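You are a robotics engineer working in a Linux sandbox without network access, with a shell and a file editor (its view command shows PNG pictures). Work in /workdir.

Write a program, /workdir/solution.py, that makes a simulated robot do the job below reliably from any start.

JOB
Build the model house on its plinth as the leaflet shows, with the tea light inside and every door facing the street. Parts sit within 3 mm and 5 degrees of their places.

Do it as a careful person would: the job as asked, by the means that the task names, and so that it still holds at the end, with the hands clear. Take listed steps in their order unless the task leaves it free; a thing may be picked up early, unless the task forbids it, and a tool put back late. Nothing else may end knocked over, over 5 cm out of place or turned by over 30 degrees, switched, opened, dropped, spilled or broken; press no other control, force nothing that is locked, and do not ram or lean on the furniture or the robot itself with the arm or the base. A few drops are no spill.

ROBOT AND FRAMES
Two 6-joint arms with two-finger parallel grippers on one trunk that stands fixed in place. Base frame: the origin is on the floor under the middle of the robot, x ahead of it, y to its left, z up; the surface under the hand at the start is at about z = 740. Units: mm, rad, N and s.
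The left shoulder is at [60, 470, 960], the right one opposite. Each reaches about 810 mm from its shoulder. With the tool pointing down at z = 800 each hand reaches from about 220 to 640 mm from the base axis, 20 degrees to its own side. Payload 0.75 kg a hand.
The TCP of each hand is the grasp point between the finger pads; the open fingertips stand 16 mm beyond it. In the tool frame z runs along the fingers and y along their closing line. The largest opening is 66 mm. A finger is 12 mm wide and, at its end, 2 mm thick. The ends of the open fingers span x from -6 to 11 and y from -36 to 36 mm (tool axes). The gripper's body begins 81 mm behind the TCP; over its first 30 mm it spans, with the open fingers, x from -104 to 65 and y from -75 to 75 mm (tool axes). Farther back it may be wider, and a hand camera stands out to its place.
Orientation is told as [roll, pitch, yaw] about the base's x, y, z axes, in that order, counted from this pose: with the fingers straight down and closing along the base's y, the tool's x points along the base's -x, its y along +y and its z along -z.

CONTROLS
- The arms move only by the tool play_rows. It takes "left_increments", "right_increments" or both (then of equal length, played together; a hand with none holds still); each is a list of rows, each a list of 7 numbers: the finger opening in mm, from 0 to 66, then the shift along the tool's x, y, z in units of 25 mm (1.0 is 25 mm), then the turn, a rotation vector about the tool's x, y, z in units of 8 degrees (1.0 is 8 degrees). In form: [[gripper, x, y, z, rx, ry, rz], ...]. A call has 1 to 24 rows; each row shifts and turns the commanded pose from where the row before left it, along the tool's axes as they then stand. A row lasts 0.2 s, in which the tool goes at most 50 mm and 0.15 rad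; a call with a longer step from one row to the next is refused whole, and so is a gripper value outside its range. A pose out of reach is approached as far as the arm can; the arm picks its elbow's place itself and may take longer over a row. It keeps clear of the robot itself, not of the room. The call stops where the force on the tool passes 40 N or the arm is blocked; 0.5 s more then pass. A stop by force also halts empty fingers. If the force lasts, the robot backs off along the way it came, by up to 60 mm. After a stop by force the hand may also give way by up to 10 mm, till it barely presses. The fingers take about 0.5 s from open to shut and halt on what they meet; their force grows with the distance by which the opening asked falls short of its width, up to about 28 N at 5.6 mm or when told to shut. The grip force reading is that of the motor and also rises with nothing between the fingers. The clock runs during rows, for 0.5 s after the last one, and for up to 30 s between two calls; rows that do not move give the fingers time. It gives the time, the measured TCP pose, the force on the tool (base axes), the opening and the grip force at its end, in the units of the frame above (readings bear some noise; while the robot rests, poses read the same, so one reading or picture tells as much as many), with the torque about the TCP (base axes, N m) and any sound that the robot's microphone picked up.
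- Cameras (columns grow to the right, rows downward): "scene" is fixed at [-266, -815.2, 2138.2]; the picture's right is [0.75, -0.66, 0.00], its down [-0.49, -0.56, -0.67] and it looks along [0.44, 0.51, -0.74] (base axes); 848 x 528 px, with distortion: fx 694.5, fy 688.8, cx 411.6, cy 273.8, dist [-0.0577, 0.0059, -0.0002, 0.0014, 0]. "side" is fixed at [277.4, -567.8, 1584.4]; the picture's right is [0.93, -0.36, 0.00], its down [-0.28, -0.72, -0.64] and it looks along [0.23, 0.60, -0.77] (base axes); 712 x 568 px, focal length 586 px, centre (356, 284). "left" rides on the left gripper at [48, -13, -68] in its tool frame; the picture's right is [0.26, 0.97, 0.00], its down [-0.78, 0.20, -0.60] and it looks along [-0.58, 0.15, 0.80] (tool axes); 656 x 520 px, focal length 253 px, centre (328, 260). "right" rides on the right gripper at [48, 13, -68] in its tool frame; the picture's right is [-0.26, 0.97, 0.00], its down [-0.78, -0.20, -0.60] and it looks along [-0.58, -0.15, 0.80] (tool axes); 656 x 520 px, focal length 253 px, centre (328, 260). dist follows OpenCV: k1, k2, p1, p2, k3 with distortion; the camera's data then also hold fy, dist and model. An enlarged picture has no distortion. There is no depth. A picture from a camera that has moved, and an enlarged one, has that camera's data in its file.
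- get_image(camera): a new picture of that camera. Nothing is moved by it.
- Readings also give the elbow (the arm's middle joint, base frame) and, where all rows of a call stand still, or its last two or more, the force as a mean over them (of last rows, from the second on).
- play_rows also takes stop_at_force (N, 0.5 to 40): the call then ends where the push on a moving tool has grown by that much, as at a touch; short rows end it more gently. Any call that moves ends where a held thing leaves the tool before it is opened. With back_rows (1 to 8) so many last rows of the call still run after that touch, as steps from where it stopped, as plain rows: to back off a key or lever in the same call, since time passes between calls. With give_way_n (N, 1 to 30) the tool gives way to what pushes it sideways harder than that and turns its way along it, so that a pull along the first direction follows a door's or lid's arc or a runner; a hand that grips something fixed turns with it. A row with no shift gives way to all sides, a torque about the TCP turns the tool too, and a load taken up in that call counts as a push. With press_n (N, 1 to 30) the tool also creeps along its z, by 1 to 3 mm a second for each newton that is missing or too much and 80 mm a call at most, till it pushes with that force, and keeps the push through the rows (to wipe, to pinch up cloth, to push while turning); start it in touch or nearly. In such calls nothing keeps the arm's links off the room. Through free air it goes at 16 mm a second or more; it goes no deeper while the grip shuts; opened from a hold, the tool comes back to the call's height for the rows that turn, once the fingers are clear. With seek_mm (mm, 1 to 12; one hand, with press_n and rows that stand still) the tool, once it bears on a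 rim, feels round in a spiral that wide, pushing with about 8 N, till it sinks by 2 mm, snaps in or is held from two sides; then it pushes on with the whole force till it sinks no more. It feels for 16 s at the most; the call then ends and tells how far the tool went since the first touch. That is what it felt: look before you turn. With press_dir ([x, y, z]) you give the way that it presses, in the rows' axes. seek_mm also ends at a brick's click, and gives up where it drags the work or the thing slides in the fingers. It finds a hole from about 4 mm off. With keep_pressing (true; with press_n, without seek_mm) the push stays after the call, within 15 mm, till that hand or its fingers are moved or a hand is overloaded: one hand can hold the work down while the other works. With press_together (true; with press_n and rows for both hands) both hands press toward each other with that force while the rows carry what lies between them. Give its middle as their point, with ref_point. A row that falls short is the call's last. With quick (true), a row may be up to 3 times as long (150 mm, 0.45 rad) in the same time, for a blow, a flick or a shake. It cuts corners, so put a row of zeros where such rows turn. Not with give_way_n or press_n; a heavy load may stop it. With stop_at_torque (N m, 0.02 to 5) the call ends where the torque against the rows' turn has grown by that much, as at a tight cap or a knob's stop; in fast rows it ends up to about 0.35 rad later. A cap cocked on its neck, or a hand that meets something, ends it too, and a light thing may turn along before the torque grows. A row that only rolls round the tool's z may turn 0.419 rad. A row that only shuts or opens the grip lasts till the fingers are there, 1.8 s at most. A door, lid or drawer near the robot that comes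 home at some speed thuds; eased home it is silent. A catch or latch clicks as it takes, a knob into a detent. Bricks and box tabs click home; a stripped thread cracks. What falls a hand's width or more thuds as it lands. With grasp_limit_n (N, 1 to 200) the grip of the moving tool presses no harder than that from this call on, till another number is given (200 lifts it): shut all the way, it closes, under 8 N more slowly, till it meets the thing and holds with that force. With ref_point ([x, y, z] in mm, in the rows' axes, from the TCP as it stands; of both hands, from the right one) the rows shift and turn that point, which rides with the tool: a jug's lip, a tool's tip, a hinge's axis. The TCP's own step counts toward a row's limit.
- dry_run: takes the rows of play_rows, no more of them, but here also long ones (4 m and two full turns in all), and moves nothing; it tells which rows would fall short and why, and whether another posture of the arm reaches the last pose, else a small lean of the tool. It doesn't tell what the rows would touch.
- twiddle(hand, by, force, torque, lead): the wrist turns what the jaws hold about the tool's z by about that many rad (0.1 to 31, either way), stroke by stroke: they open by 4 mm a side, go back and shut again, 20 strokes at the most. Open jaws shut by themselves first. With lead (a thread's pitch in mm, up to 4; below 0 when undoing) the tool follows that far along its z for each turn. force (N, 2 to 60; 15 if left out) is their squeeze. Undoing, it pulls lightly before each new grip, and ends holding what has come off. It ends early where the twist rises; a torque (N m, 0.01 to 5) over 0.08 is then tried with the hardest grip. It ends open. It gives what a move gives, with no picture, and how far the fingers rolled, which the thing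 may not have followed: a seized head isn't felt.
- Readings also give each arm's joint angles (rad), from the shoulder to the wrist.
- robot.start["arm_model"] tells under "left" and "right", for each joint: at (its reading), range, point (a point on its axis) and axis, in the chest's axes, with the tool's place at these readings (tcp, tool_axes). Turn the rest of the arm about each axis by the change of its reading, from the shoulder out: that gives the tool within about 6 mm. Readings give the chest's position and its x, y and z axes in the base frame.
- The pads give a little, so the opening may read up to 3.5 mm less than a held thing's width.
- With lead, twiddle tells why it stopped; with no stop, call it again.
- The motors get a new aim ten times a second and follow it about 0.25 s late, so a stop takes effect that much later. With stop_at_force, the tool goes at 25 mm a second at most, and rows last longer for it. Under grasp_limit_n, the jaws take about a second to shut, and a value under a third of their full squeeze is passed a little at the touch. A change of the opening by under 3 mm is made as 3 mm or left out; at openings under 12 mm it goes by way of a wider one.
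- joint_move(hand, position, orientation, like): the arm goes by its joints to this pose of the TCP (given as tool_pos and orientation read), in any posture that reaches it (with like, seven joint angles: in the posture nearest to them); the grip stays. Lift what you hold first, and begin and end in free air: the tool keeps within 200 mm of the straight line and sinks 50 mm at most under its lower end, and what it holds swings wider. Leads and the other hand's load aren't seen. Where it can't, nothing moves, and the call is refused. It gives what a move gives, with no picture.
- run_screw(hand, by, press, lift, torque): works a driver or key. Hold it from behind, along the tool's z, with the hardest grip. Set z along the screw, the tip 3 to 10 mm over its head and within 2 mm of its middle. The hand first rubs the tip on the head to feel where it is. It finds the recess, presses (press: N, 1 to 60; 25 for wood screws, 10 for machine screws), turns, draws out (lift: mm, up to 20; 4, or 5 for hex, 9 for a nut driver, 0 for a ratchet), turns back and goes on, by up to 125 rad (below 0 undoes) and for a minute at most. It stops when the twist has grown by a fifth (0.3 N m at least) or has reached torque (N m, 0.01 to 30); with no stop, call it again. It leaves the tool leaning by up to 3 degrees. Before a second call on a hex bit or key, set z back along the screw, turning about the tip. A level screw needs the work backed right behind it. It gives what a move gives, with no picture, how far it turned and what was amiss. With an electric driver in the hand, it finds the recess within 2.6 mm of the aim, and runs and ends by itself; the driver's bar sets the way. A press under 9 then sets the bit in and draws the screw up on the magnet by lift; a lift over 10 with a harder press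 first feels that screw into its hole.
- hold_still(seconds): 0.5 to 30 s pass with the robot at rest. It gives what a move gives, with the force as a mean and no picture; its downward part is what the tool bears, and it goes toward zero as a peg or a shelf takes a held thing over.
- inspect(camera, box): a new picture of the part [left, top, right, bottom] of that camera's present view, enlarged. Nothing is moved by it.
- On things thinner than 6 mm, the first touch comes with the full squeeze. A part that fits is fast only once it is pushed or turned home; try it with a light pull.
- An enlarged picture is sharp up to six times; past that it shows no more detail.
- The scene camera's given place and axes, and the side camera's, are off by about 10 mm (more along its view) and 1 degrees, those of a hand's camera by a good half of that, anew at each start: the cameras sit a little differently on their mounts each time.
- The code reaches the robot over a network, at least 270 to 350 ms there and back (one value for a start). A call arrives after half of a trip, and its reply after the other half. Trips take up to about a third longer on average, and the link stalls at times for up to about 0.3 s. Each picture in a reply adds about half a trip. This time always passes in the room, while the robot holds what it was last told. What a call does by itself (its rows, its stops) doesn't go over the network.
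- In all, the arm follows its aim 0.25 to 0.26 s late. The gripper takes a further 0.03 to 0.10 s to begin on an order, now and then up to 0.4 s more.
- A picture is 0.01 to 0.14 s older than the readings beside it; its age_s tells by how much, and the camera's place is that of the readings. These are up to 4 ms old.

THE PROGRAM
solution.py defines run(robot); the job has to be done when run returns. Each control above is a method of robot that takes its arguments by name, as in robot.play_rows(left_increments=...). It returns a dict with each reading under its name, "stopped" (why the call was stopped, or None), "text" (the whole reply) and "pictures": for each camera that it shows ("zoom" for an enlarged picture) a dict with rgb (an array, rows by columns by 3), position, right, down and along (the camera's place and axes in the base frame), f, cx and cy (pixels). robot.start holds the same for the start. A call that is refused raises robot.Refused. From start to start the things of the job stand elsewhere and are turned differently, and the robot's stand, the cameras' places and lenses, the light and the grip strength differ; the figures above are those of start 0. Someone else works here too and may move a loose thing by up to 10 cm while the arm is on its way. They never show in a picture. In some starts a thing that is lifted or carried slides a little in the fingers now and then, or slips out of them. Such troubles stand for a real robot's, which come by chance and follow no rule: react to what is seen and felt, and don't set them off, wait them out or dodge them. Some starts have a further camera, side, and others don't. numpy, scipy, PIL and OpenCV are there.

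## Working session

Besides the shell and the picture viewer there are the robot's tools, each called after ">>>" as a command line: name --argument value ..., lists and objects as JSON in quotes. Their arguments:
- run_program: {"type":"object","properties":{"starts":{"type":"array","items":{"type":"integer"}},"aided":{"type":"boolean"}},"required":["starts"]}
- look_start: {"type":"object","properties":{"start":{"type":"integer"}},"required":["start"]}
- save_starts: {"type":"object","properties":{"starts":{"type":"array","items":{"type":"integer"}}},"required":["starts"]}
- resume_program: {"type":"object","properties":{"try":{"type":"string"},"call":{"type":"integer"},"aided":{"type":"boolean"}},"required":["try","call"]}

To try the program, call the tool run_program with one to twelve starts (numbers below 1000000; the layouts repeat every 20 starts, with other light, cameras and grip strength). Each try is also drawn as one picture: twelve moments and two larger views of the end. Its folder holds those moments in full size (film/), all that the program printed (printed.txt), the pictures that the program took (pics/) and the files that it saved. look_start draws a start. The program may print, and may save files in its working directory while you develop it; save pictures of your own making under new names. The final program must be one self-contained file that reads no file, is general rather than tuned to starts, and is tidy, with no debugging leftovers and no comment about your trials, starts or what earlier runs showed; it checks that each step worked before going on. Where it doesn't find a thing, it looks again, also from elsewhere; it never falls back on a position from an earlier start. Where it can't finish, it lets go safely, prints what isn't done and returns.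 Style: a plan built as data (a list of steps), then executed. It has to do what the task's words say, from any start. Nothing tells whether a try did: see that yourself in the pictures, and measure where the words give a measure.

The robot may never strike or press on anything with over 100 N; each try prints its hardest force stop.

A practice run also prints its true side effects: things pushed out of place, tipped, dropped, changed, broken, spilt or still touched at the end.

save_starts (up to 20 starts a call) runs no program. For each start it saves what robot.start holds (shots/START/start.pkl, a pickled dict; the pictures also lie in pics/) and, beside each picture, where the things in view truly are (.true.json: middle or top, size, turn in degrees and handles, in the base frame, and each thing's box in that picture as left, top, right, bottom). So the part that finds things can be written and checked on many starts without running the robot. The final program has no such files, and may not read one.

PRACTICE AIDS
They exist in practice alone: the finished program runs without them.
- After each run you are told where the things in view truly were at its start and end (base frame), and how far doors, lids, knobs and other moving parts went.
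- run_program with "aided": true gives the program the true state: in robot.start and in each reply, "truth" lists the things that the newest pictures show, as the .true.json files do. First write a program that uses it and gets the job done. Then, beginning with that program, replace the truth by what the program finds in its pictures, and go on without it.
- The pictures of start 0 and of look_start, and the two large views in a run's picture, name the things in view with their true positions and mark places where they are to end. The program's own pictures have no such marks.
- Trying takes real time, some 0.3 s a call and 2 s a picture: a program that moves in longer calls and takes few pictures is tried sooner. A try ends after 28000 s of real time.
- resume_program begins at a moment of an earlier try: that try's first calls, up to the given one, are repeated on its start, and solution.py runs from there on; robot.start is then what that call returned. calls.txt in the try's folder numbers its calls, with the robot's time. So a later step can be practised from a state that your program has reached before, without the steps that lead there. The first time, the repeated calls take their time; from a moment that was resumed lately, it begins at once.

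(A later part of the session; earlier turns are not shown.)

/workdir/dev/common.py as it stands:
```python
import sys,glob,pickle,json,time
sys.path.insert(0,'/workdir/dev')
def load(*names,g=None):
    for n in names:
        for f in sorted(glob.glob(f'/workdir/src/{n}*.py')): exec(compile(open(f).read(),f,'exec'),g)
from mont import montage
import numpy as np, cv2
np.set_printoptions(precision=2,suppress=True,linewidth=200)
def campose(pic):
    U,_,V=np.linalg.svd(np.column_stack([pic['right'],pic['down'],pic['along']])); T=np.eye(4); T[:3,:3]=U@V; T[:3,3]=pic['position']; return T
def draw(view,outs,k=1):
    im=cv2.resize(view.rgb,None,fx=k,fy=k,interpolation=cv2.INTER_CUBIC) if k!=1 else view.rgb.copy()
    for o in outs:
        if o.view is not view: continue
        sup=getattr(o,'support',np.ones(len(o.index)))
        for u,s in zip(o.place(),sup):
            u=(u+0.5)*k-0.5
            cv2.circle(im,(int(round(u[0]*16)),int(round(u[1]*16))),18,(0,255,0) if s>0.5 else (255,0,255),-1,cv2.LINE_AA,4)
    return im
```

```bash
cd /workdir; cat src/c_fit.py src/d_kin.py; cat dev/log.py dev/lab.py
```

```text
# ----------------------------------------------------------------------------------------------
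# Fitting shapes to pictures
# ----------------------------------------------------------------------------------------------

class Body:
    """Something with a pose, and with a belief about that pose (None: it is taken as known)."""

    def __init__(self, shape, pose, doubt=None):
        self.shape, self.pose = shape, pose
        self.believe(doubt)

    def believe(self, doubt):
        self.expected, self.doubt = self.pose, doubt
        return self


class View(Body):
    """A picture; its pose is the camera's."""

    def __init__(self, picture, pose, doubt=None, screens=(), paving=USUAL_PAVING):
        super().__init__(None, pose, doubt)
        self.rgb, self.f = picture["rgb"], picture["f"]
        self.centre = np.array([picture["cx"], picture["cy"]]) - 0.5
        self.size = np.array(self.rgb.shape[1::-1])
        self.screens, self.paving = screens, paving
        self.layers = {}

    def project(self, points):
        local = (points - self.pose[:3, 3]) @ self.pose[:3, :3]
        depth = np.maximum(local[..., 2], 1e-3)
        return local[..., :2] * (self.f / depth)[..., None] + self.centre, depth

    def contains(self, pixels, border=2):
        return ((pixels > border) & (pixels < self.size - 1 - border)).all(-1)

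    def tones(self, blur):
        """The picture on a scale that gives shaded edges their due."""
        if blur not in self.layers:
            tones = np.log(self.rgb.astype(np.float32) + 25)
            self.layers[blur] = cv2.GaussianBlur(tones, (0, 0), blur)
        return self.layers[blur]

    @cached_property
    def codes(self):
        return tint_codes(tints(cv2.GaussianBlur(self.rgb, (0, 0), 0.6)) - self.paving)

    def blockers(self, bodies):
        """The bodies and the hand's own fingers, as shapes with poses."""
        return [(body.shape, body.pose) for body in bodies] + [(shape, self.pose @ seat) for shape, seat in self.screens]

    def codes_beside(self, bodies):
        """The tint codes, blank along the border and where the bodies or the fingers are."""
        blank = np.pad(np.zeros(self.size[::-1] - 2, np.uint8), 1, constant_values=1)
        for shape, pose in self.blockers(bodies):
            pixels, depth = self.project(apply(pose, np.concatenate([shape.corners, shape.points])))
            if (depth > 5).sum() > 2:
                cv2.fillConvexPoly(blank, cv2.convexHull(np.rint(pixels[depth > 5]).astype(np.int32)), 1)
        return np.where(blank, UNSEEN, self.codes)

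    def sees(self, points, bodies):
        """Which points are in the picture, and behind neither a body nor the hand's own fingers."""
        seen = self.contains(self.project(points)[0])
        for shape, pose in self.blockers(bodies):
            local = inv(pose)
            seen[seen] = ~shape.hides(apply(local, self.pose[:3, 3]), apply(local, points[seen]))
        return seen


def lookup(image, pixels):
    pixels = pixels.astype(np.float32)
    return cv2.remap(image, pixels[..., 0], pixels[..., 1], cv2.INTER_LINEAR, borderMode=cv2.BORDER_REPLICATE)


class Outline:
    """The edge samples of one body that one view shows, and the image edges near them."""

    def __init__(self, view, body, bodies):
        self.view, self.body = view, body
        shape = body.shape
        to_eye = unit(apply(inv(body.pose), view.pose[:3, 3]) - shape.points)
        left = np.einsum("nd,nd->n", to_eye, shape.left_normals)
        right = np.einsum("nd,nd->n", to_eye, shape.right_normals)
        shown = np.where(shape.kinds == ROUND, left * right < 0, np.maximum(left, right) > 0.1)
        shown &= np.abs(np.einsum("nd,nd->n", to_eye, shape.tangents)) < 0.96
        shown[shown] = view.sees(apply(body.pose, shape.points[shown]), bodies)
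        self.index = np.flatnonzero(shown)
        self.left = np.where(left > 0, shape.left, ANY)[shown]
        self.right = np.where(right > 0, shape.right, ANY)[shown]
        self.outer = (left * right < 0)[shown]

    def place(self):
        self.points = apply(self.body.pose, self.body.shape.points[self.index])
        pixels, self.depth = self.view.project(self.points)
        return pixels

    def search(self, reach):
        """Rates every place within reach (mm) across each edge sample as an image edge."""
        view, shape = self.view, self.body.shape
        self.anchors = self.place()
        ahead = self.points + 0.1 * shape.tangents[self.index] @ self.body.pose[:3, :3].T
        along = unit(view.project(ahead)[0] - self.anchors)
        self.across = np.column_stack([-along[:, 1], along[:, 0]])
        self.scale = view.f / self.depth
        span = max(reach * np.median(self.scale), 3.0)
        stride = 1 if span < 24 else 2 if span < 60 else 3
        steps = np.arange(-int(span / stride) - 3, int(span / stride) + 4) * stride
        line = self.anchors[:, None] + steps[:, None] * self.across[:, None]
        tones = view.tones(0.6 * stride)
        profile = sum(lookup(tones, line + k * stride * along[:, None]) for k in (-2, -1, 0, 1, 2)) / 5
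        step = np.linalg.norm(profile[:, 3:-1] - profile[:, 1:-3], axis=2)
        ridge = (profile[:, 4:] + profile[:, :-4] - 2 * profile[:, 2:-2]).mean(2) * 1.5
        strength = np.where((shape.kinds[self.index] == LINE)[:, None], np.maximum(ridge, 0), step)
        before, peak, after = strength[:, :-2], strength[:, 1:-1], strength[:, 2:]
        bend = np.maximum(2 * peak - before - after, 1e-6)
        self.offsets = steps[3:-3] + stride * np.clip(0.5 * (after - before) / bend, -0.5, 0.5)
        self.merits = np.where((peak >= before) & (peak > after), peak ** 2 / (peak ** 2 + 0.08 ** 2), 0)
        self.merits *= view.contains(line[:, 3:-3], 1)
        self.merits *= self.colour_merit(line)

    def colour_merit(self, line):
        return 1.0

    def pull(self, width):
        """For each sample, the likely offset (px) of its image edge, and how sure the match is."""
        moved = np.einsum("nd,nd->n", self.place() - self.anchors, self.across)
        offsets = self.offsets - moved[:, None]
        self.widths = np.hypot(width * self.scale, 0.5)
        weights = self.merits * np.exp(-0.5 * (offsets / self.widths[:, None]) ** 2)
        total = weights.sum(1)
        return (weights * offsets).sum(1) / (total + 1e-9), total / (total + 0.15)

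    def slopes(self):
        """How far (px) each sample moves across its edge for a shift of it in the base frame."""
        view = self.view
        slant = (view.project(self.points)[0] - view.centre) / view.f
        local = np.column_stack([self.across, -np.einsum("nd,nd->n", self.across, slant)])
        return local * (view.f / self.depth)[:, None] @ view.pose[:3, :3].T


def fit(views, bodies, others=(), reach=3.0, finest=0.15):
    """Moves the doubtful bodies and views till the bodies' edges lie on image edges.

    The others only hide things. Gives the outlines, and leaves an error estimate on what moved.
    """
    free = [item for item in (*views, *bodies) if item.doubt is not None]
    slots = {id(item): slice(6 * i, 6 * i + 6) for i, item in enumerate(free)}
    widths = np.geomspace(reach, finest, max(2, int(np.log(reach / finest) / 0.45) + 2))
    outlines = []
    for level, width in enumerate(widths):
        if level % 2 == 0:
            outlines = [Outline(view, body, (*bodies, *others)) for view in views for body in bodies]
            outlines = [outline for outline in outlines if len(outline.index) > 3]
            for outline in outlines:
                outline.search(2.5 * width + 0.5)
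        for _ in range(4):
            hessian, gradient = np.zeros((6 * len(free),) * 2), np.zeros(6 * len(free))
            for item in free:
                slot = slots[id(item)]
                hessian[slot, slot] += np.diag(item.doubt ** -2.0)
                gradient[slot] += gap(item.expected, item.pose) / item.doubt ** 2
            for outline in outlines:
                offsets, sureness = outline.pull(width)
                slopes = outline.slopes()
                jacobian = np.zeros((len(offsets), len(gradient)))
                for item, sign in (outline.body, 1), (outline.view, -1):
                    if item.doubt is not None:
                        levers = np.cross(outline.points - item.pose[:3, 3], slopes)
                        jacobian[:, slots[id(item)]] = sign * np.hstack([slopes, levers])
                weighted = jacobian.T * (0.25 * sureness / outline.widths ** 2)
                hessian += weighted @ jacobian
                gradient += weighted @ offsets
            covariance = np.linalg.inv(hessian)
            step = covariance @ gradient
            for item in free:
                item.pose = nudged(item.pose, 1.3 * step[slots[id(item)]])
    for item in free:
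        item.covariance = covariance[slots[id(item)], slots[id(item)]]
    for outline in outlines:
        outline.misses, outline.support = outline.pull(finest)
    return outlines
# ----------------------------------------------------------------------------------------------
# The arm's geometry, as read and as it truly is
# ----------------------------------------------------------------------------------------------

UPPER_ARM, ELBOW_SET, FOREARM, HAND = 300.0, 60.0, 300.0, 199.75
FINGERS_DOWN = np.diag([-1.0, 1.0, -1.0])
LEAST = np.array([-2.0, -1.2, 0.72, -2.4, 0.25, -2.95])
MOST = np.array([2.0, 1.215, 2.8, 2.4, 2.1, 2.95])
FAULT_SPREAD = np.concatenate([[0.03, 0.03, 0.03, 0.05, 0.04, 0.04], spread((50, 50, 6), (0.5, 0.5, 10)),
                               spread(5, 0.7)])


def forward(joints):
    """The tool's pose from the shoulder."""
    q1, q2, q3, q4, q5, q6 = joints
    elbow = turn(2, q1) @ turn(1, q2) @ shift(ELBOW_SET, 0, UPPER_ARM)
    wrist = elbow @ turn(1, q3) @ shift(z=FOREARM) @ turn(2, q4)
    return wrist @ turn(1, q5) @ turn(2, q6) @ shift(z=HAND)


def backward(poses):
    """The joint angles, elbow up, for one or many poses from the shoulder."""
    axes = poses[..., :3, :3]
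    x, y, z = np.moveaxis(poses[..., :3, 3] - HAND * axes[..., 2], -1, 0)
    upper = np.hypot(UPPER_ARM, ELBOW_SET)
    bend = np.arccos(np.clip((x * x + y * y + z * z - upper ** 2 - FOREARM ** 2) / (2 * upper * FOREARM), -1, 1))
    slope = np.arctan2(np.hypot(x, y), z) - np.arctan2(FOREARM * np.sin(bend), upper + FOREARM * np.cos(bend))
    q1, lean = np.arctan2(y, x), np.arctan2(ELBOW_SET, UPPER_ARM)
    outward = np.cos(q1)[..., None] * axes[..., 0, :] + np.sin(q1)[..., None] * axes[..., 1, :]
    across = np.cos(q1)[..., None] * axes[..., 1, :] - np.sin(q1)[..., None] * axes[..., 0, :]
    cosine, sine = np.cos(slope + bend)[..., None], np.sin(slope + bend)[..., None]
    below, along = cosine * outward - sine * axes[..., 2, :], sine * outward + cosine * axes[..., 2, :]
    return np.stack([q1, slope - lean, bend + lean, np.arctan2(across[..., 2], below[..., 2]),
                     np.arccos(np.clip(along[..., 2], -1, 1)), np.arctan2(along[..., 1], -along[..., 0])], -1)


def workable(joints, margin=0.0):
    return ((joints > LEAST + margin) & (joints < MOST - margin)).all(-1)


def tool_reading(reply, hand):
    axes = Rotation.from_euler("xyz", reply[hand + "_orientation"]).as_matrix() @ FINGERS_DOWN
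    return frame(reply[hand + "_tool_pos"], axes)


def camera_reading(picture):
    left, _, right = np.linalg.svd(np.column_stack([picture["right"], picture["down"], picture["along"]]))
    return frame(picture["position"], left @ right)


class Linkage:
    """Relates an arm's readings to where its camera and fingers truly are.

    The faults (joint zeros, the shoulder's seat, the camera's mount) are learnt from sightings of the plinth.
    """

    def __init__(self, start, hand):
        self.shoulder = shift(*np.add(start["chest position"], start["arm_model"][hand]["point"][1]))
        self.mount = inv(tool_reading(start, hand)) @ camera_reading(start["pictures"][hand])
        self.sightings = []
        self.adopt(np.zeros(18))

    def adopt(self, faults):
        self.faults = faults
        self.true_shoulder = nudged(self.shoulder, faults[6:12])
        self.true_mount = nudged(self.mount, faults[12:])

    def joints_read(self, pose):
        return backward(inv(self.shoulder) @ pose)

    def tool(self, joints):
        return self.true_shoulder @ forward(joints + self.faults[:6])

    def camera(self, joints):
        return self.tool(joints) @ self.true_mount

    def joints_for(self, tools):
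        """The readings at which the tool truly has these poses."""
        return backward(inv(self.true_shoulder) @ tools) - self.faults[:6]

    def sensitivity(self, joints):
        """How the camera's pose depends on the faults."""
        faults, here, columns = self.faults, self.camera(joints), []
        for step in np.diag(FAULT_SPREAD * 1e-3):
            self.adopt(faults + step)
            columns.append(gap(self.camera(joints), here))
        self.adopt(faults)
        return np.column_stack(columns) / (FAULT_SPREAD * 1e-3)

    def learn(self, joints, camera, covariance):
        """Takes in that the camera was seen to have this pose at these readings."""
        weight = np.linalg.inv(covariance + np.diag(spread(0.25, 0.04) ** 2))
        self.sightings.append((joints, camera, weight))
        for _ in range(3):
            hessian, gradient = np.diag(FAULT_SPREAD ** -2), -self.faults / FAULT_SPREAD ** 2
            for joints, camera, weight in self.sightings:
                miss, slopes = gap(camera, self.camera(joints)), self.sensitivity(joints)
                trust = 1 / (1 + miss @ weight @ miss / 25) if len(self.sightings) > 4 else 1
                hessian += trust * slopes.T @ weight @ slopes
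                gradient += trust * slopes.T @ weight @ miss
            self.adopt(self.faults + np.linalg.solve(hessian, gradient))
import pickle, time, traceback, json
NOTES=open('notes.txt','w',buffering=1); np.set_printoptions(precision=1,suppress=True,linewidth=250)
LOGF=open('log.pkl','wb'); ST=dict(n=0,clock=0,pending=None,b=None,truth=None,view=0,quiet=0)
def note(*a): print(f"[{ST['n']} {ST['clock']:.0f}s]",*a,file=NOTES)
def pack(v): return dict(pic=dict(rgb=v.rgb,f=v.f,cx=v.centre[0]+.5,cy=v.centre[1]+.5),pose=v.pose,seats=[s for _,s in v.screens],paving=v.paving,joints=v.joints)
def six(g): return f"{g[:3]} {g[3:]/DEG}"
def flush():
    if ST['pending']:
        v,d=ST['pending']; b=ST['b']; ST['pending']=None
        held=[a.load.thing for a in b.arms.values() if a.load]
        d.update(after=[(t.name,t.pose) for t in b.site.things+held],pose_after=v.pose); pickle.dump(d,LOGF); LOGF.flush()
class Spy:
    def __init__(s,r): s.r=r; s.start=r.start
    def __getattr__(s,n):
        def call(**k):
            flush(); rep=getattr(s.r,n)(**k); ST['n']+=1; ST['clock']=rep.get('clock',ST['clock']); ST['truth']=rep.get('truth'); ST['reply']=rep
            if rep.get('stopped') or 'out of reach' in rep['text']: note('STOP',rep.get('stopped'),rep['text'][:500].replace('\n',' '))
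            elif 'sound' in rep['text'] or 'heard' in rep['text']: note('SOUND',[l for l in rep['text'].split('\n') if 'sound' in l or 'heard' in l])
            return rep
        return call
def hook(cls,name,after,before=None):
    f=getattr(cls,name)
    def g(self,*a,**k):
        pre=before(self,*a,**k) if before else None; r=f(self,*a,**k); after(self,r,pre,*a,**k); return r
    setattr(cls,name,g)
def _snap(arm,v,pre,*a,**k):
    b=ST['b']; held=[x.load.thing for x in b.arms.values() if x.load]; ST['view']+=1
    ST['pending']=v,dict(pack(v),i=ST['view'],n=ST['n'],hand=arm.hand,before=[(t.name,t.pose) for t in b.site.things+held],truth=ST['truth'],faults=arm.link.faults,held=bool(held))
hook(Arm,'snap',_snap)
hook(Builder,'__init__',lambda s,r,p,*a: ST.update(b=s))
hook(Site,'calibrate',lambda s,r,p,a: note('cal',a.hand,np.array([apart(c,a.link.camera(q))[0] for q,c,w in a.link.sightings])))
def W(): return shift(548,-22,766)@inv(ST['b'].site.plinth.pose)
def where(t): P=W()@t.pose; return f"{apply(P,t.shape.middle)} y{heading(P)/DEG:.0f} t{np.degrees(np.arccos(np.clip(P[2,2],-1,1))):.0f}"
def _census(s,r,pre,names,areas):
    for t in s.things:
        if t not in pre: note('  found',t.name,where(t),f'{t.colour:.2f}/{t.edges:.2f}')
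    if r: note('  MISSING',r)
hook(Site,'census',_census,lambda s,*a: s.things)
def _move(s,r,pre,step):
    t,tr=r; f=lambda T:f"{np.degrees(np.arccos(-T[2,2])):.0f}{'^' if T[2,0]>0 else 'v'}"
    note('PLAN',step.title,':',t.name,where(t),tr.arm.hand,f'w{tr.grasp.width} at',(tr.grasp.tool@[*PAD,1])[:3],f(t.pose@tr.grasp.tool),f(tr.pose@tr.grasp.tool),f'skew {tr.skew/DEG:.0f} cost {tr.cost:.0f}','FINAL' if tr.final else (W()@tr.pose)[:3,3])
hook(Builder,'next_move',_move)
hook(Search,'near',lambda s,r,p,pose,d: note(f" view{ST['view']}",s.name,f'{r.colour:.2f}/{r.edges:.2f} moved '+six(gap(nearest_twin(s.kind,r.pose,pose),pose)) if r else 'NOT SEEN'))
hook(Search,'right_way_round',lambda s,r,p,t,l=1: l>1 and r is not t and note('  TURNED',six(gap(r.pose,t.pose)),r.merit/t.merit))
def _slide(a,r,pre,goal,pace=CAREFUL):
    if pace==GENTLE:
        g=a.load.grip if a.load else np.eye(4); note('   slide',gap(goal@g,pre@g)[:3],'miss',six(gap(a.tool@g,goal@g)),'F',ST['reply'][a.hand+'_contact_force'],'lag',(a.joints-a.command)*1e3)
hook(Arm,'slide',_slide,lambda a,*x,**k:a.tool)
hook(Arm,'set_fingers',lambda a,r,p,o: note('  fingers',round(o,1),'->',a.opening))
hook(Arm,'press',lambda a,r,p,pose,push: note('  pressed',a.offset(pose)))
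hook(Builder,'as_reached',lambda s,r,p,arm,v,sup: note('  support',six(gap(sup.pose,p)),'reckoned',six(gap(r,sup.pose))),lambda s,arm,v,sup:sup.pose)
def _seated(s,r,pre,arm,step,part): note(' SEATED' if r else ' NOT SEATED',step.title)
hook(Builder,'check_seated',_seated)
_print=print
def print(*a,**k):
    if not k: note('PRINT',*a)
    _print(*a,**k)
_run=run
def run(robot):
    t=time.process_time()
    try: _run(Spy(robot))
    except Exception as e: note(traceback.format_exc()); _print('CRASH',repr(e)[:200])
    flush(); note('cpu',time.process_time()-t)
from common import *
load('a_','b_','c_','d_','e_','f_','g_','h_','i_','j_',g=globals())
NAMES={'flower trough':'trough','balcony floor':'floor','roof terrace':'roof','stair hut':'hut','water tank':'tank','street lamp':'lamp','storey board':'board','balcony board':'board'}
def truth(s):
    T={}
    for f in sorted(glob.glob(f'/workdir/shots/{s%20}/pics/*.true.json')):
        for t in json.load(open(f))['things']: T[(t['name'],tuple(t['centre']))]=t
    out=[]
    for t in T.values():
        n=NAMES.get(t['name'],t['name'])
        if n not in KINDS: continue
        k=KINDS[n]; c=np.array(t['centre']); mid=k.shape.middle.copy()
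        if n=='floor': mid[2]=11.75
        if n in('hut','tank','trough'): mid[2]=t['size'][2]/2
        if n=='board': c[2]=744
        th=Thing(n,shift(*c)@turn(2,(t['yaw']+90)*DEG)@shift(*-mid)); th.tilt=t.get('tilt',0); th.centre=c; out.append(th)
        if n=='lamp': h=Thing('holder',th.pose@shift(z=-2)); h.tilt=0; h.centre=h.middle; out.append(h)
    return out
def mkview(link,p):
    v=View(p['pic'],link.camera(p['joints']),screens=[(FINGER_SCREEN,inv(link.true_mount)@s) for s in finger_seats(p['opening'])]); v.joints=p['joints']; v.h=p['h']; v.tag=p['tag']; return v
PL=shift(548,-22,766)
def unpack(p):
    v=View(p['pic'],p['pose'],screens=[(FINGER_SCREEN,s) for s in p['seats']],paving=p['paving']); v.joints=p['joints']; return v
KIT=['shop storey','teal storey','pink storey','trough','trough','tea light','hut','tank','lamp','roof','floor','floor']
def overlay(v,things,k=1):
    return draw(v,[Outline(v,t,things) for t in things if t.name not in('surround','unexplored')],k)
```

```bash
cd /workdir; cat runs/009_start10/printed.txt | head -30; wc runs/009_start10/notes.txt; grep -v '   slide' runs/009_start10/notes.txt | cut -c1-200 | head -220
```

```text
street lamp: the lamp is not seen in the hand
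Stopped: the right arm stopped: out of reach.
Not done: street lamp.
  476  9599 49389 runs/009_start10/notes.txt
[14 46s] cal right [1.8 0.3 0.3 0.3 0.4]
[35 109s] cal left [1.5 0.1 0.3 0.  0.2]
[42 125s]   found pink storey [600.5 354.2 770.7] y-132 t0 0.97/0.79
[42 125s]   found shop storey [595.4 145.8 770.5] y67 t0 0.91/0.77
[42 125s]   found teal storey [592.  242.9 770.7] y10 t1 0.83/0.80
[42 125s]   found roof [ 513.2 -349.6  758.1] y-0 t0 1.06/0.68
[42 125s]   found tea light [497.3 105.7 765.9] y11 t0 0.77/0.80
[42 125s]   found hut [ 461.2 -194.8  770.8] y108 t1 0.87/0.72
[42 125s]   found lamp [ 623.4 -346.3  811.1] y-101 t0 0.64/0.72
[42 125s]   found floor [ 600.8 -261.3  760.5] y-0 t0 0.79/0.61
[42 125s]   found floor [ 571.  -152.6  760. ] y149 t1 0.80/0.61
[42 125s]   found trough [466.2 229.7 764.3] y-22 t2 0.65/0.65
[42 125s]   found trough [460.1 349.6 763.7] y-9 t2 0.59/0.65
[42 125s]   found tank [ 488.4 -261.4  770. ] y180 t0 0.53/0.66
[42 125s]   found board [ 557.9 -261.6  743.8] y0 t0 0.90/0.67
[42 125s]   found board [547.2 235.3 742.9] y10 t0 0.96/0.75
[42 125s] PLAN tea light : tea light [497.3 105.7 765.9] y11 t0 left w30 at [ 0.   0.  13.5] 40^ 40^ skew 0 cost 15 FINAL
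[45 165s]  view17 tea light 0.94/0.85 moved [-0.6  0.4  0.4] [ 0.   0.1 -0. ]
[49 172s]   fingers 0 -> 27.9
[53 179s]  view18 tea light 0.90/0.81 moved [-0.1 -1.3 -0.3] [-0.  -1.9  0. ]
[53 179s]   support [0. 0. 0.] [0. 0. 0.] reckoned [-0.3  0.4 -0.5] [ 0. -0.  0.]
[63 197s]  view19 tea light 0.88/0.82 moved [-0.6 -1.  -0.9] [ 0.8 -0.8  0. ]
[63 197s]   support [0. 0. 0.] [0. 0. 0.] reckoned [-0.3  0.3 -0.5] [-0. -0.  0.]
[73 214s]  view20 tea light 0.88/0.83 moved [-0.3 -0.7 -0.1] [-0.5  0.2 -0. ]
[73 214s]   support [0. 0. 0.] [0. 0. 0.] reckoned [-0.   0.6 -0.1] [ 0.  -0.1  0. ]
[83 231s]   pressed [ 1.2 -3.3  4. ]
[86 234s]  view21 tea light 0.89/0.83 moved [-0.5 -0.8  0. ] [-0.  -0.9 -0. ]
[86 234s]   support [0. 0. 0.] [0. 0. 0.] reckoned [-0.3  0.5 -0.2] [ 0. -0. -0.]
[89 240s]   pressed [1.4 0.8 0.5]
[90 242s]   fingers 54.0 -> 53.7
[92 245s]  view22 tea light 0.90/0.84 moved [-0.9 -0.3 -0.8] [ 0.3 -0.1 -0. ]
[92 245s]  SEATED tea light
[92 245s] PLAN shop : shop storey [595.4 145.8 770.5] y67 t0 left w3.5 at [38.2 -0.  39. ] 20v 20v skew 0 cost 30 [343.  -7. 740.]
[95 256s]  view23 shop storey 0.98/0.86 moved [-0.4  0.   0.3] [-0.1 -0.1  0.1]
[99 264s]   fingers 0 -> 2.4
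[103 271s]  view24 shop storey 0.98/0.70 moved [ 2.3 -2.2 -1.6] [1.  0.5 1.6]
[106 277s]   pressed [ 0.7  0.4 -0.1]
[107 278s]   fingers 27.5 -> 27.3
[108 281s] PLAN shop : shop storey [343.6  -6.5 762.9] y120 t0 right w50 at [ 0.  0. 30.] 50^ 50^ skew 0 cost 13 FINAL
[111 288s]  view25 shop storey 0.63/0.77 moved [-3.9  2.1 -0.4] [ 0.4  0.4 -1.6]
[118 301s]   fingers 0 -> 48.9
[123 317s]  view26 shop storey 0.28/0.83 moved [-0.5 -0.3  0.1] [-0.3  0.3 -0.1]
[123 317s]   support [0. 0. 0.] [0. 0. 0.] reckoned [ 0.1 -0.2 -0.4] [-0. -0. -0.]
[132 332s]   pressed [ 0.6 -0.6  0.6]
[133 333s]   fingers 66.0 -> 65.7
[135 336s]  view27 shop storey 0.67/0.82 moved [-0.9  1.3 -1. ] [0.3 0.  0.1]
[135 336s]  SEATED shop
[135 336s] PLAN lower floor : floor [ 600.8 -261.3  760.5] y-0 t0 right w54 at [-18.   0.  10.] 40^ 40^ skew 0 cost 19 FINAL
[137 343s]  view28 floor 0.76/0.74 moved [ 1.3 -1.  -1.4] [-0.5 -0.8  0.2]
[141 351s]   fingers 0 -> 52.8
[145 358s]  view29 floor 0.41/0.75 moved [ 0.1  0.5 -0.2] [0.3 0.  0.1]
[145 358s]   support [0. 0. 0.] [0. 0. 0.] reckoned [-0.  -0.2 -0.5] [-0.   0.  -0.1]
[153 372s]   pressed [ 0.1 -2.3  0.7]
[154 374s]   fingers 61 -> 60.9
[156 376s]  view30 floor 0.75/0.67 moved [-1.6  1.1  1.1] [1.6 1.1 0.7]
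[156 376s]  SEATED lower floor
[156 376s] PLAN teal storey : teal storey [592.  242.9 770.7] y10 t1 left w50 at [ 0.  0. 30.] 21^ 20^ skew 0 cost 22 [348. 103. 740.]
[159 392s]  view31 teal storey 0.85/0.80 moved [-0.9  0.1  0.3] [-0.3  0.4  0.1]
[163 400s]   fingers 0 -> 48.9
[167 408s]  view32 teal storey 1.00/0.85 moved [-0.1  0.6  0.2] [-0.1 -0.2 -0. ]
[170 413s]   pressed [ 0.  -1.2  0.3]
[171 415s]   fingers 66.0 -> 65.7
[172 418s] PLAN teal storey : teal storey [348.  101.9 763.3] y100 t0 right w50 at [ 0.  0. 30.] 50^ 50^ skew 0 cost 13 FINAL
[175 426s]  view33 teal storey 0.90/0.85 moved [-0.4  0.6 -0.9] [ 0.3  0.4 -0. ]
[179 434s]   fingers 0 -> 48.9
[184 451s]  view34 teal storey 0.58/0.83 moved [ 0.4 -0.6  0.3] [-0.1  0.  -0.1]
[184 451s]   support [-1.  -0.8  0.1] [-0.   0.  -0.2] reckoned [ 0.2 -0.1  0.8] [-0.  -0.3  0. ]
[193 465s]   pressed [ 1.  -1.1 -0.7]
[194 467s]   fingers 66.0 -> 65.7
[196 469s]  view35 teal storey 0.88/0.84 moved [ 0.2  1.4 -1.3] [ 0.  -0.4  0.3]
[196 469s]  SEATED teal storey
[196 469s] PLAN lower trough : trough [466.2 229.7 764.3] y-22 t2 left w46 at [ 0.  0. 12.] 2^ 0v skew 0 cost 21 [348.  103.  738.7]
[199 489s]  view36 trough 0.87/0.74 moved [32.1 37.   2.9] [-1.2 -0.9 -2.6]
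[199 489s] PLAN lower trough : trough [495.7 268.9 767.2] y-25 t0 left w46 at [ 0.  0. 12.] 0^ 0v skew 0 cost 21 [348.  103.  738.7]
[201 501s]  view37 trough 0.80/0.78 moved [ 0.6  0.7 -0.8] [0.2 0.1 0.2]
[208 513s]   fingers 0 -> 45.3
[212 519s]  view38 trough 0.52/0.83 moved [ 1.   0.  -0.9] [ 0.1  0.3 -0.1]
[215 525s]   pressed [0.6 0.8 2.9]
[216 527s]   fingers 62.0 -> 62.1
[217 529s] PLAN lower trough : trough [348.5 103.7 757.7] y-80 t0 right w46 at [-0.  0. 20.] 40^ 40^ skew 0 cost 13 FINAL
[220 544s]  view39 trough 0.67/0.79 moved [-0.2 -1.4 -0.7] [-0.4  0.2  0. ]
[220 544s]   TURNED [ 0. -0.  0.] [ -0.2   0.5 180. ] 1.0444953323763961
[224 552s]   fingers 0 -> 45.3
[229 565s]  view40 trough 0.42/0.77 moved [-0.7 -2.6  1.7] [-4.8  0.1 -0. ]
[229 565s]   support [1.3 0.4 0. ] [ 0.   0.  -0.4] reckoned [-0.  -0.2 -0.7] [ 0.1  0.1 -0. ]
[235 575s]   pressed [ 0.6 -0.1  5.3]
[238 578s]  view41 trough 0.34/0.75 moved [-0.3  1.  -0.3] [ 0.6 -0.3  0.1]
[238 578s]   support [-0.1  0.2  0.1] [ 0.  -0.  -0.2] reckoned [ 0.   0.7 -0.6] [-0.7  0.2 -0.1]
[247 594s]   pressed [ 1.3 -1.5  4.4]
[250 598s]  view42 trough 0.44/0.75 moved [-0.4  2.6 -2.4] [ 2.3  0.3 -0.3]
[250 598s]   support [-0.2 -0.3  0. ] [ 0.  -0.  -0.2] reckoned [ 0.2  0.8 -0.8] [-0.7  0.5 -0.1]
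[259 614s]   pressed [-0.4 -0.3  1.4]
[260 616s]   fingers 66.0 -> 66.0
[262 618s]  view43 trough 0.58/0.77 moved [-0.7  0.9  0.1] [0.7 0.4 0.1]
[262 618s]   TURNED [ 0.4  0.  -0.1] [  0.8   0.3 179.9] 1.0408353149001321
[262 618s]  SEATED lower trough
[262 618s] PLAN upper floor : floor [ 571.  -152.6  760. ] y149 t1 right w54 at [-18.   0.  10.] 19^ 20^ skew 0 cost 29 [ 364.  -137.4  740. ]
[264 624s]  view44 floor 0.83/0.71 moved [ 0.3 -0.5 -1.6] [-0.6  0.1 -0.3]
[268 632s]   fingers 0 -> 52.8
[273 646s]  view45 floor 0.76/0.75 moved [-0.4  0.6 -0.6] [-0.4 -0.1  0.3]
[276 651s]   pressed [ 1.3  1.1 -0.8]
[277 652s]   fingers 65.0 -> 64.8
[278 655s] PLAN upper floor : floor [ 359.2 -125.9  750.5] y-60 t0 right w54 at [-6.  0. 10.] 50v 50v skew 0 cost 17 FINAL
[280 659s]  view46 floor 0.63/0.76 moved [-0.1 -1.6  0.3] [-0.8  0.1 -0.2]
[285 669s]   fingers 0 -> 52.8
[289 677s]  view47 floor 0.42/0.77 moved [-0.9  0.2 -0.2] [-0.   1.2  0.2]
[289 677s]   support [ 0.5  1.4 -0. ] [-0.  -0.  -0.4] reckoned [ 0.9  0.2 -0.8] [-0.1  0.1 -0. ]
[297 690s]   pressed [ 1.  -1.3  1.1]
[298 692s]   fingers 61 -> 60.9
[300 694s]  view48 floor 0.64/0.77 moved [ 0.5 -0.  -1.5] [ 0.3 -0.1  0. ]
[300 694s]  NOT SEATED upper floor
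[300 694s] PLAN upper floor : floor [559.9 -21.9 867. ] y-1 t0 right w54 at [-18.   0.  10.] 60^ 60^ skew 0 cost 21 FINAL
[303 706s]  view49 floor 0.82/0.72 moved [-1.1  0.1  0.3] [-0.2  0.  -0.2]
[310 719s]   fingers 0 -> 52.8
[314 724s]  view50 floor 0.69/0.75 moved [-0.2  1.3  0.4] [-0.5  0.3 -0.3]
[314 724s]   support [0. 0. 0.] [0. 0. 0.] reckoned [ 0.3  0.1 -0.3] [0. 0. 0.]
[323 739s]   pressed [ 0.2 -0.9  0.5]
[324 741s]   fingers 65.0 -> 64.8
[326 743s]  view51 floor 0.81/0.73 moved [-0.4  1.6 -1.1] [ 0.4 -0.1 -0. ]
[326 743s]  SEATED upper floor
[326 743s] PLAN pink storey : pink storey [600.5 354.2 770.7] y-132 t0 left w50 at [-0.  0. 30.] 10v 10v skew 0 cost 22 [343.  -7. 740.]
[329 755s]  view52 pink storey 0.97/0.85 moved [-0.6  0.3  0.5] [0.4 0.4 0.2]
[336 768s]   fingers 0 -> 48.9
[340 776s]  view53 pink storey 0.97/0.85 moved [-1.7 -3.5  1. ] [-0.7 -0.1 -0. ]
[343 782s]   pressed [ 0.4 -0.9  0.2]
[344 784s]   fingers 66.0 -> 65.7
[345 787s] PLAN pink storey : pink storey [343.4  -7.9 763.2] y120 t0 right w50 at [ 0.  0. 30.] 60v 60v skew 0 cost 13 FINAL
[348 796s]  view54 pink storey 0.90/0.84 moved [-1.1  0.9 -0.5] [0.  0.3 0.1]
[353 806s]   fingers 0 -> 48.9
[358 820s]  view55 pink storey 0.88/0.85 moved [-0.4 -0.4  1.1] [-0.6 -0.5 -0.2]
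[358 820s]   support [ 0.  0. -0.] [ 0.  -0.  -0.1] reckoned [ 0.1  0.1 -0.7] [ 0.  0. -0.]
[367 837s]   pressed [ 0.3 -0.5  1.5]
[368 838s]   fingers 66.0 -> 65.7
[370 841s]  view56 pink storey 0.94/0.83 moved [-0.9  0.2 -1.4] [0.1 0.1 0.2]
[370 841s]  SEATED pink storey
[370 841s] PLAN upper trough : trough [460.1 349.6 763.7] y-9 t2 left w46 at [ 0.  0. 20.] 2^ 0v skew 0 cost 22 [348.  103.  738.7]
[373 852s]  view57 trough 0.80/0.77 moved [-0.6 -0.5  3. ] [-0.1 -1.3 -0.3]
[377 860s]   fingers 0 -> 45.3
[381 867s]  view58 trough 0.58/0.82 moved [-0.7 -0.5 -0.6] [ 0.2  1.  -0.3]
[385 874s]   pressed [ 1.  -0.7  2.6]
[386 876s]   fingers 62.0 -> 62.1
[387 879s] PLAN upper trough : trough [349.  102.5 757.5] y-80 t0 right w46 at [ 0.  0. 20.] 50v 50v skew 0 cost 13 FINAL
[390 888s]  view59 trough 0.74/0.77 moved [ 0.2 -2.7 -1.1] [-4.1  0.2  0.7]
[394 896s]   fingers 0 -> 45.3
[398 905s]  view60 trough 0.68/0.75 moved [ 0.1  0.4 -0.3] [-0.2  1.   0.3]
[398 905s]   support [-0.6 -0.3 -0.1] [ 0.  -0.1  0.3] reckoned [ 1.1 -0.3 -1. ] [ 0.1 -0.   0.1]
[408 921s]  view61 trough 0.70/0.76 moved [-1.   0.9 -1.3] [1.1 0.3 2.5]
[408 921s]   support [ 0.4 -0.5 -0. ] [ 0.  -0.  -0.1] reckoned [ 1.3  0.5 -0. ] [-0.1  0.5 -0.2]
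[417 936s]   pressed [-0.3 -0.1  0.9]
[418 938s]   fingers 66.0 -> 66.0
[420 940s]  view62 trough 0.34/0.70 moved [-0.4  0.3 -0.6] [ 0.6  2.2 -2.7]
[420 940s]   TURNED [-0.1  0.1 -0.1] [  -8.6    1.9 -179.6] 1.0526159273891575
[420 940s]  NOT SEATED upper trough
[420 940s] PLAN upper trough : trough [519.  -20.4 884.5] y177 t3 right w46 at [ 3.  0. 20.] 47^ 50^ skew 0 cost 15 FINAL
[422 950s]  view63 trough 0.60/0.78 moved [ 0.6 -0.4  1.2] [-0.3 -1.5  0.3]
[422 950s]   TURNED [ 1.8 -0.9  0.2] [-2.3 -4.3 -0.3] 1.1189309448827733
[426 959s]   fingers 0 -> 45.3
[430 965s]  view64 trough 0.74/0.78 moved [-0.5 -0.2 -3.8] [ 0.8  4.2 -0.4]
[430 965s]   support [0.3 0.  0. ] [ 0.   0.  -1.2] reckoned [ 1.7 -0.8 -0.7] [ 0.3  0.4 -0.4]
[440 981s]  view65 trough 0.74/0.77 moved [-0.7  1.4 -0.8] [ 0.1 -0.6  0.1]
[440 981s]   support [-0.3  0.   0. ] [-0.  -0.  -0.2] reckoned [ 1.5 -0.7 -0.6] [ 0.1  0.4 -0.5]
[445 991s]   pressed [-0.4 -0.3  1.8]
[446 993s]   fingers 62.0 -> 62.1
[448 995s]  view66 trough 0.58/0.78 moved [-1.3  1.3  0.3] [ 0.3 -0.3 -0.2]
[448 995s]   TURNED [ 0.8 -0.1 -0. ] [-0.4 -1.7  0. ] 1.064946339721434
[448 995s]  SEATED upper trough
[448 995s] PLAN roof : roof [ 513.2 -349.6  758.1] y-0 t0 right w54 at [-12.    0.   11.5] 50v 50v skew -8 cost 23 FINAL
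[451 1005s]  view67 roof 1.05/0.80 moved [ 1.8 -0.5 -0.1] [-0.1 -0.1  0.1]
[455 1013s]   fingers 0 -> 53.4
[459 1020s]  view68 roof 0.72/0.82 moved [2.3 0.9 0.2] [0.8 0.1 1.8]
[459 1020s]   support [ 0.6 -0.5 -0. ] [ 0.   0.  -1.8] reckoned [ 1.7 -0.5 -0.9] [ 0.1 -0.1 -0.3]
[468 1037s]   pressed [1.1 0.3 1.2]
[469 1039s]   fingers 65.0 -> 65.4
[471 1041s]  view69 roof 0.88/0.80 moved [-0.9 -0.3 -1.3] [-0.3  0.4 -0.5]
[471 1041s]   TURNED [ 0.  0. -0.] [ -0.2   0.3 180. ] 1.2444833816123162
[471 1041s]  SEATED roof
[471 1041s] PLAN stair hut : hut [ 461.2 -194.8  770.8] y108 t1 right w47 at [ 0.  0. 21.] 1v 0v skew 0 cost 24 [ 358.  -127.   738.5]
[473 1048s]  view70 hut 0.89/0.84 moved [ 0.9  0.2 -2. ] [-0.6 -0.3  0.1]
[479 1060s]   fingers 0 -> 45.9
[483 1065s]  view71 hut 0.83/0.82 moved [ 0.4 -0.4  0.2] [ 0.  -0.4 -0.2]
[485 1069s]   pressed [0.4 0.2 0.9]
[486 1071s]   fingers 63.0 -> 63.0
[487 1073s] PLAN stair hut : hut [ 358.4 -126.8  761.5] y120 t0 right w47 at [-8.  0. 21.] 60v 60v skew 0 cost 16 FINAL
[489 1077s]  view72 hut 0.74/0.76 moved [ 1.  -0.5  1.6] [-0.3 -0.3 -0.1]
[493 1085s]   fingers 0 -> 46.8
[498 1101s]  view73 hut 0.93/0.77 moved [-0.7  0.6 -0.6] [0.3 0.1 0.3]
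[498 1101s]   support [ 0.2  0.  -0. ] [-0.  -0.1  0.1] reckoned [ 0.9  0.1 -1.1] [ 0.  -0.3  0. ]
[501 1106s]   pressed [2.  1.7 9.1]
[504 1110s]  view74 hut 0.93/0.77 moved [-1.1  0.3 -1.1] [-0.1 -0.   0.3]
[504 1110s]   support [ 0.3  0.1 -0. ] [-0.  -0.   0.2] reckoned [ 0.9  0.4 -0.9] [-0.  -0.1  0. ]
[509 1120s]   pressed [ 0.1 -0.6  1.2]
[510 1121s]   fingers 63.0 -> 62.7
[512 1123s]  view75 hut 0.83/0.77 moved [-1.9  0.1 -0.2] [ 0.3  1.4 -0.6]
[512 1123s]  SEATED stair hut
[512 1123s] PLAN water tank : tank [ 488.4 -261.4  770. ] y180 t0 right w47 at [ 0.  0. 16.] 60v 60v skew 0 cost 19 FINAL
[514 1129s]  view76 tank 0.46/0.81 moved [-0.  -0.3  0.5] [0.1 1.1 0.5]
[518 1137s]   fingers 0 -> 46.2
[522 1144s]  view77 tank 0.43/0.81 moved [ 0.5  0.2 -0.2] [-0.3 -0.  -2.1]
[522 1144s]   support [ 0.1 -0.2 -0. ] [ 0.  -0.  -0.4] reckoned [ 1.9 -0.5 -0.7] [ 0.1 -0.1 -0.1]
[532 1159s]  view78 tank 0.35/0.80 moved [-0.9  0.2 -0.8] [0.3 0.3 0.3]
[532 1159s]   support [0.1 0.  0. ] [-0.  0.  0.] reckoned [ 1.7 -0.2 -0.9] [ 0.2 -0.  -0.1]
[538 1171s]   pressed [0.9 0.3 1.4]
[539 1172s]   fingers 66.0 -> 66.0
[541 1175s]  view79 tank 0.57/0.70 moved [-12.3   1.8   1.5] [ 3.  27.3  6.3]
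[541 1175s]  NOT SEATED water tank
[541 1175s] PLAN water tank : tank [551.  -19.5 940.5] y-176 t27 right w47 at [ 6.  0. 16.] 43^ 70^ skew 0 cost 18 FINAL
[544 1184s]  view80 tank 0.48/0.80 moved [10.2 -2.  -2.3] [ -3.2 -26.2  -5.8]
[544 1184s] PLAN water tank : tank [551.6 -20.7 940.5] y178 t0 right w47 at [ 0.  0. 16.] 70^ 70^ skew 0 cost 20 FINAL
[546 1190s]  view81 tank 0.41/0.80 moved [ 0.1 -0.   0.1] [ 0.2 -0.4  0.1]
[550 1198s]   fingers 0 -> 46.2
[554 1205s]  view82 tank 0.53/0.82 moved [ 0.9  0.4 -0.4] [-0.4 -0.5 -0. ]
[554 1205s]   support [-0.7  0.3 -0. ] [-0.  -0.   0.8] reckoned [ 1.7 -0.6 -0.8] [0.4 0.3 0. ]
[562 1216s]   pressed [ 0.4 -0.1  1.4]
[563 1218s]   fingers 66.0 -> 66.0
[565 1220s]  view83 tank 0.39/0.79 moved [-1.1  0.9 -1. ] [-0.2 -0.3  0.1]
[565 1220s]  SEATED water tank
[565 1220s] PLAN street lamp : lamp [ 623.2 -346.4  811.1] y89 t0 right w11 at [ 0.  0. 36.] 30^ 30^ skew 0 cost 11 FINAL
[567 1229s]  view84 lamp 0.97/0.82 moved [ 0.2 -0.6  0.8] [-0.1  0.1  0.5]
[572 1238s]   fingers 0 -> 10.5
[577 1254s]  view85 lamp NOT SEEN
```

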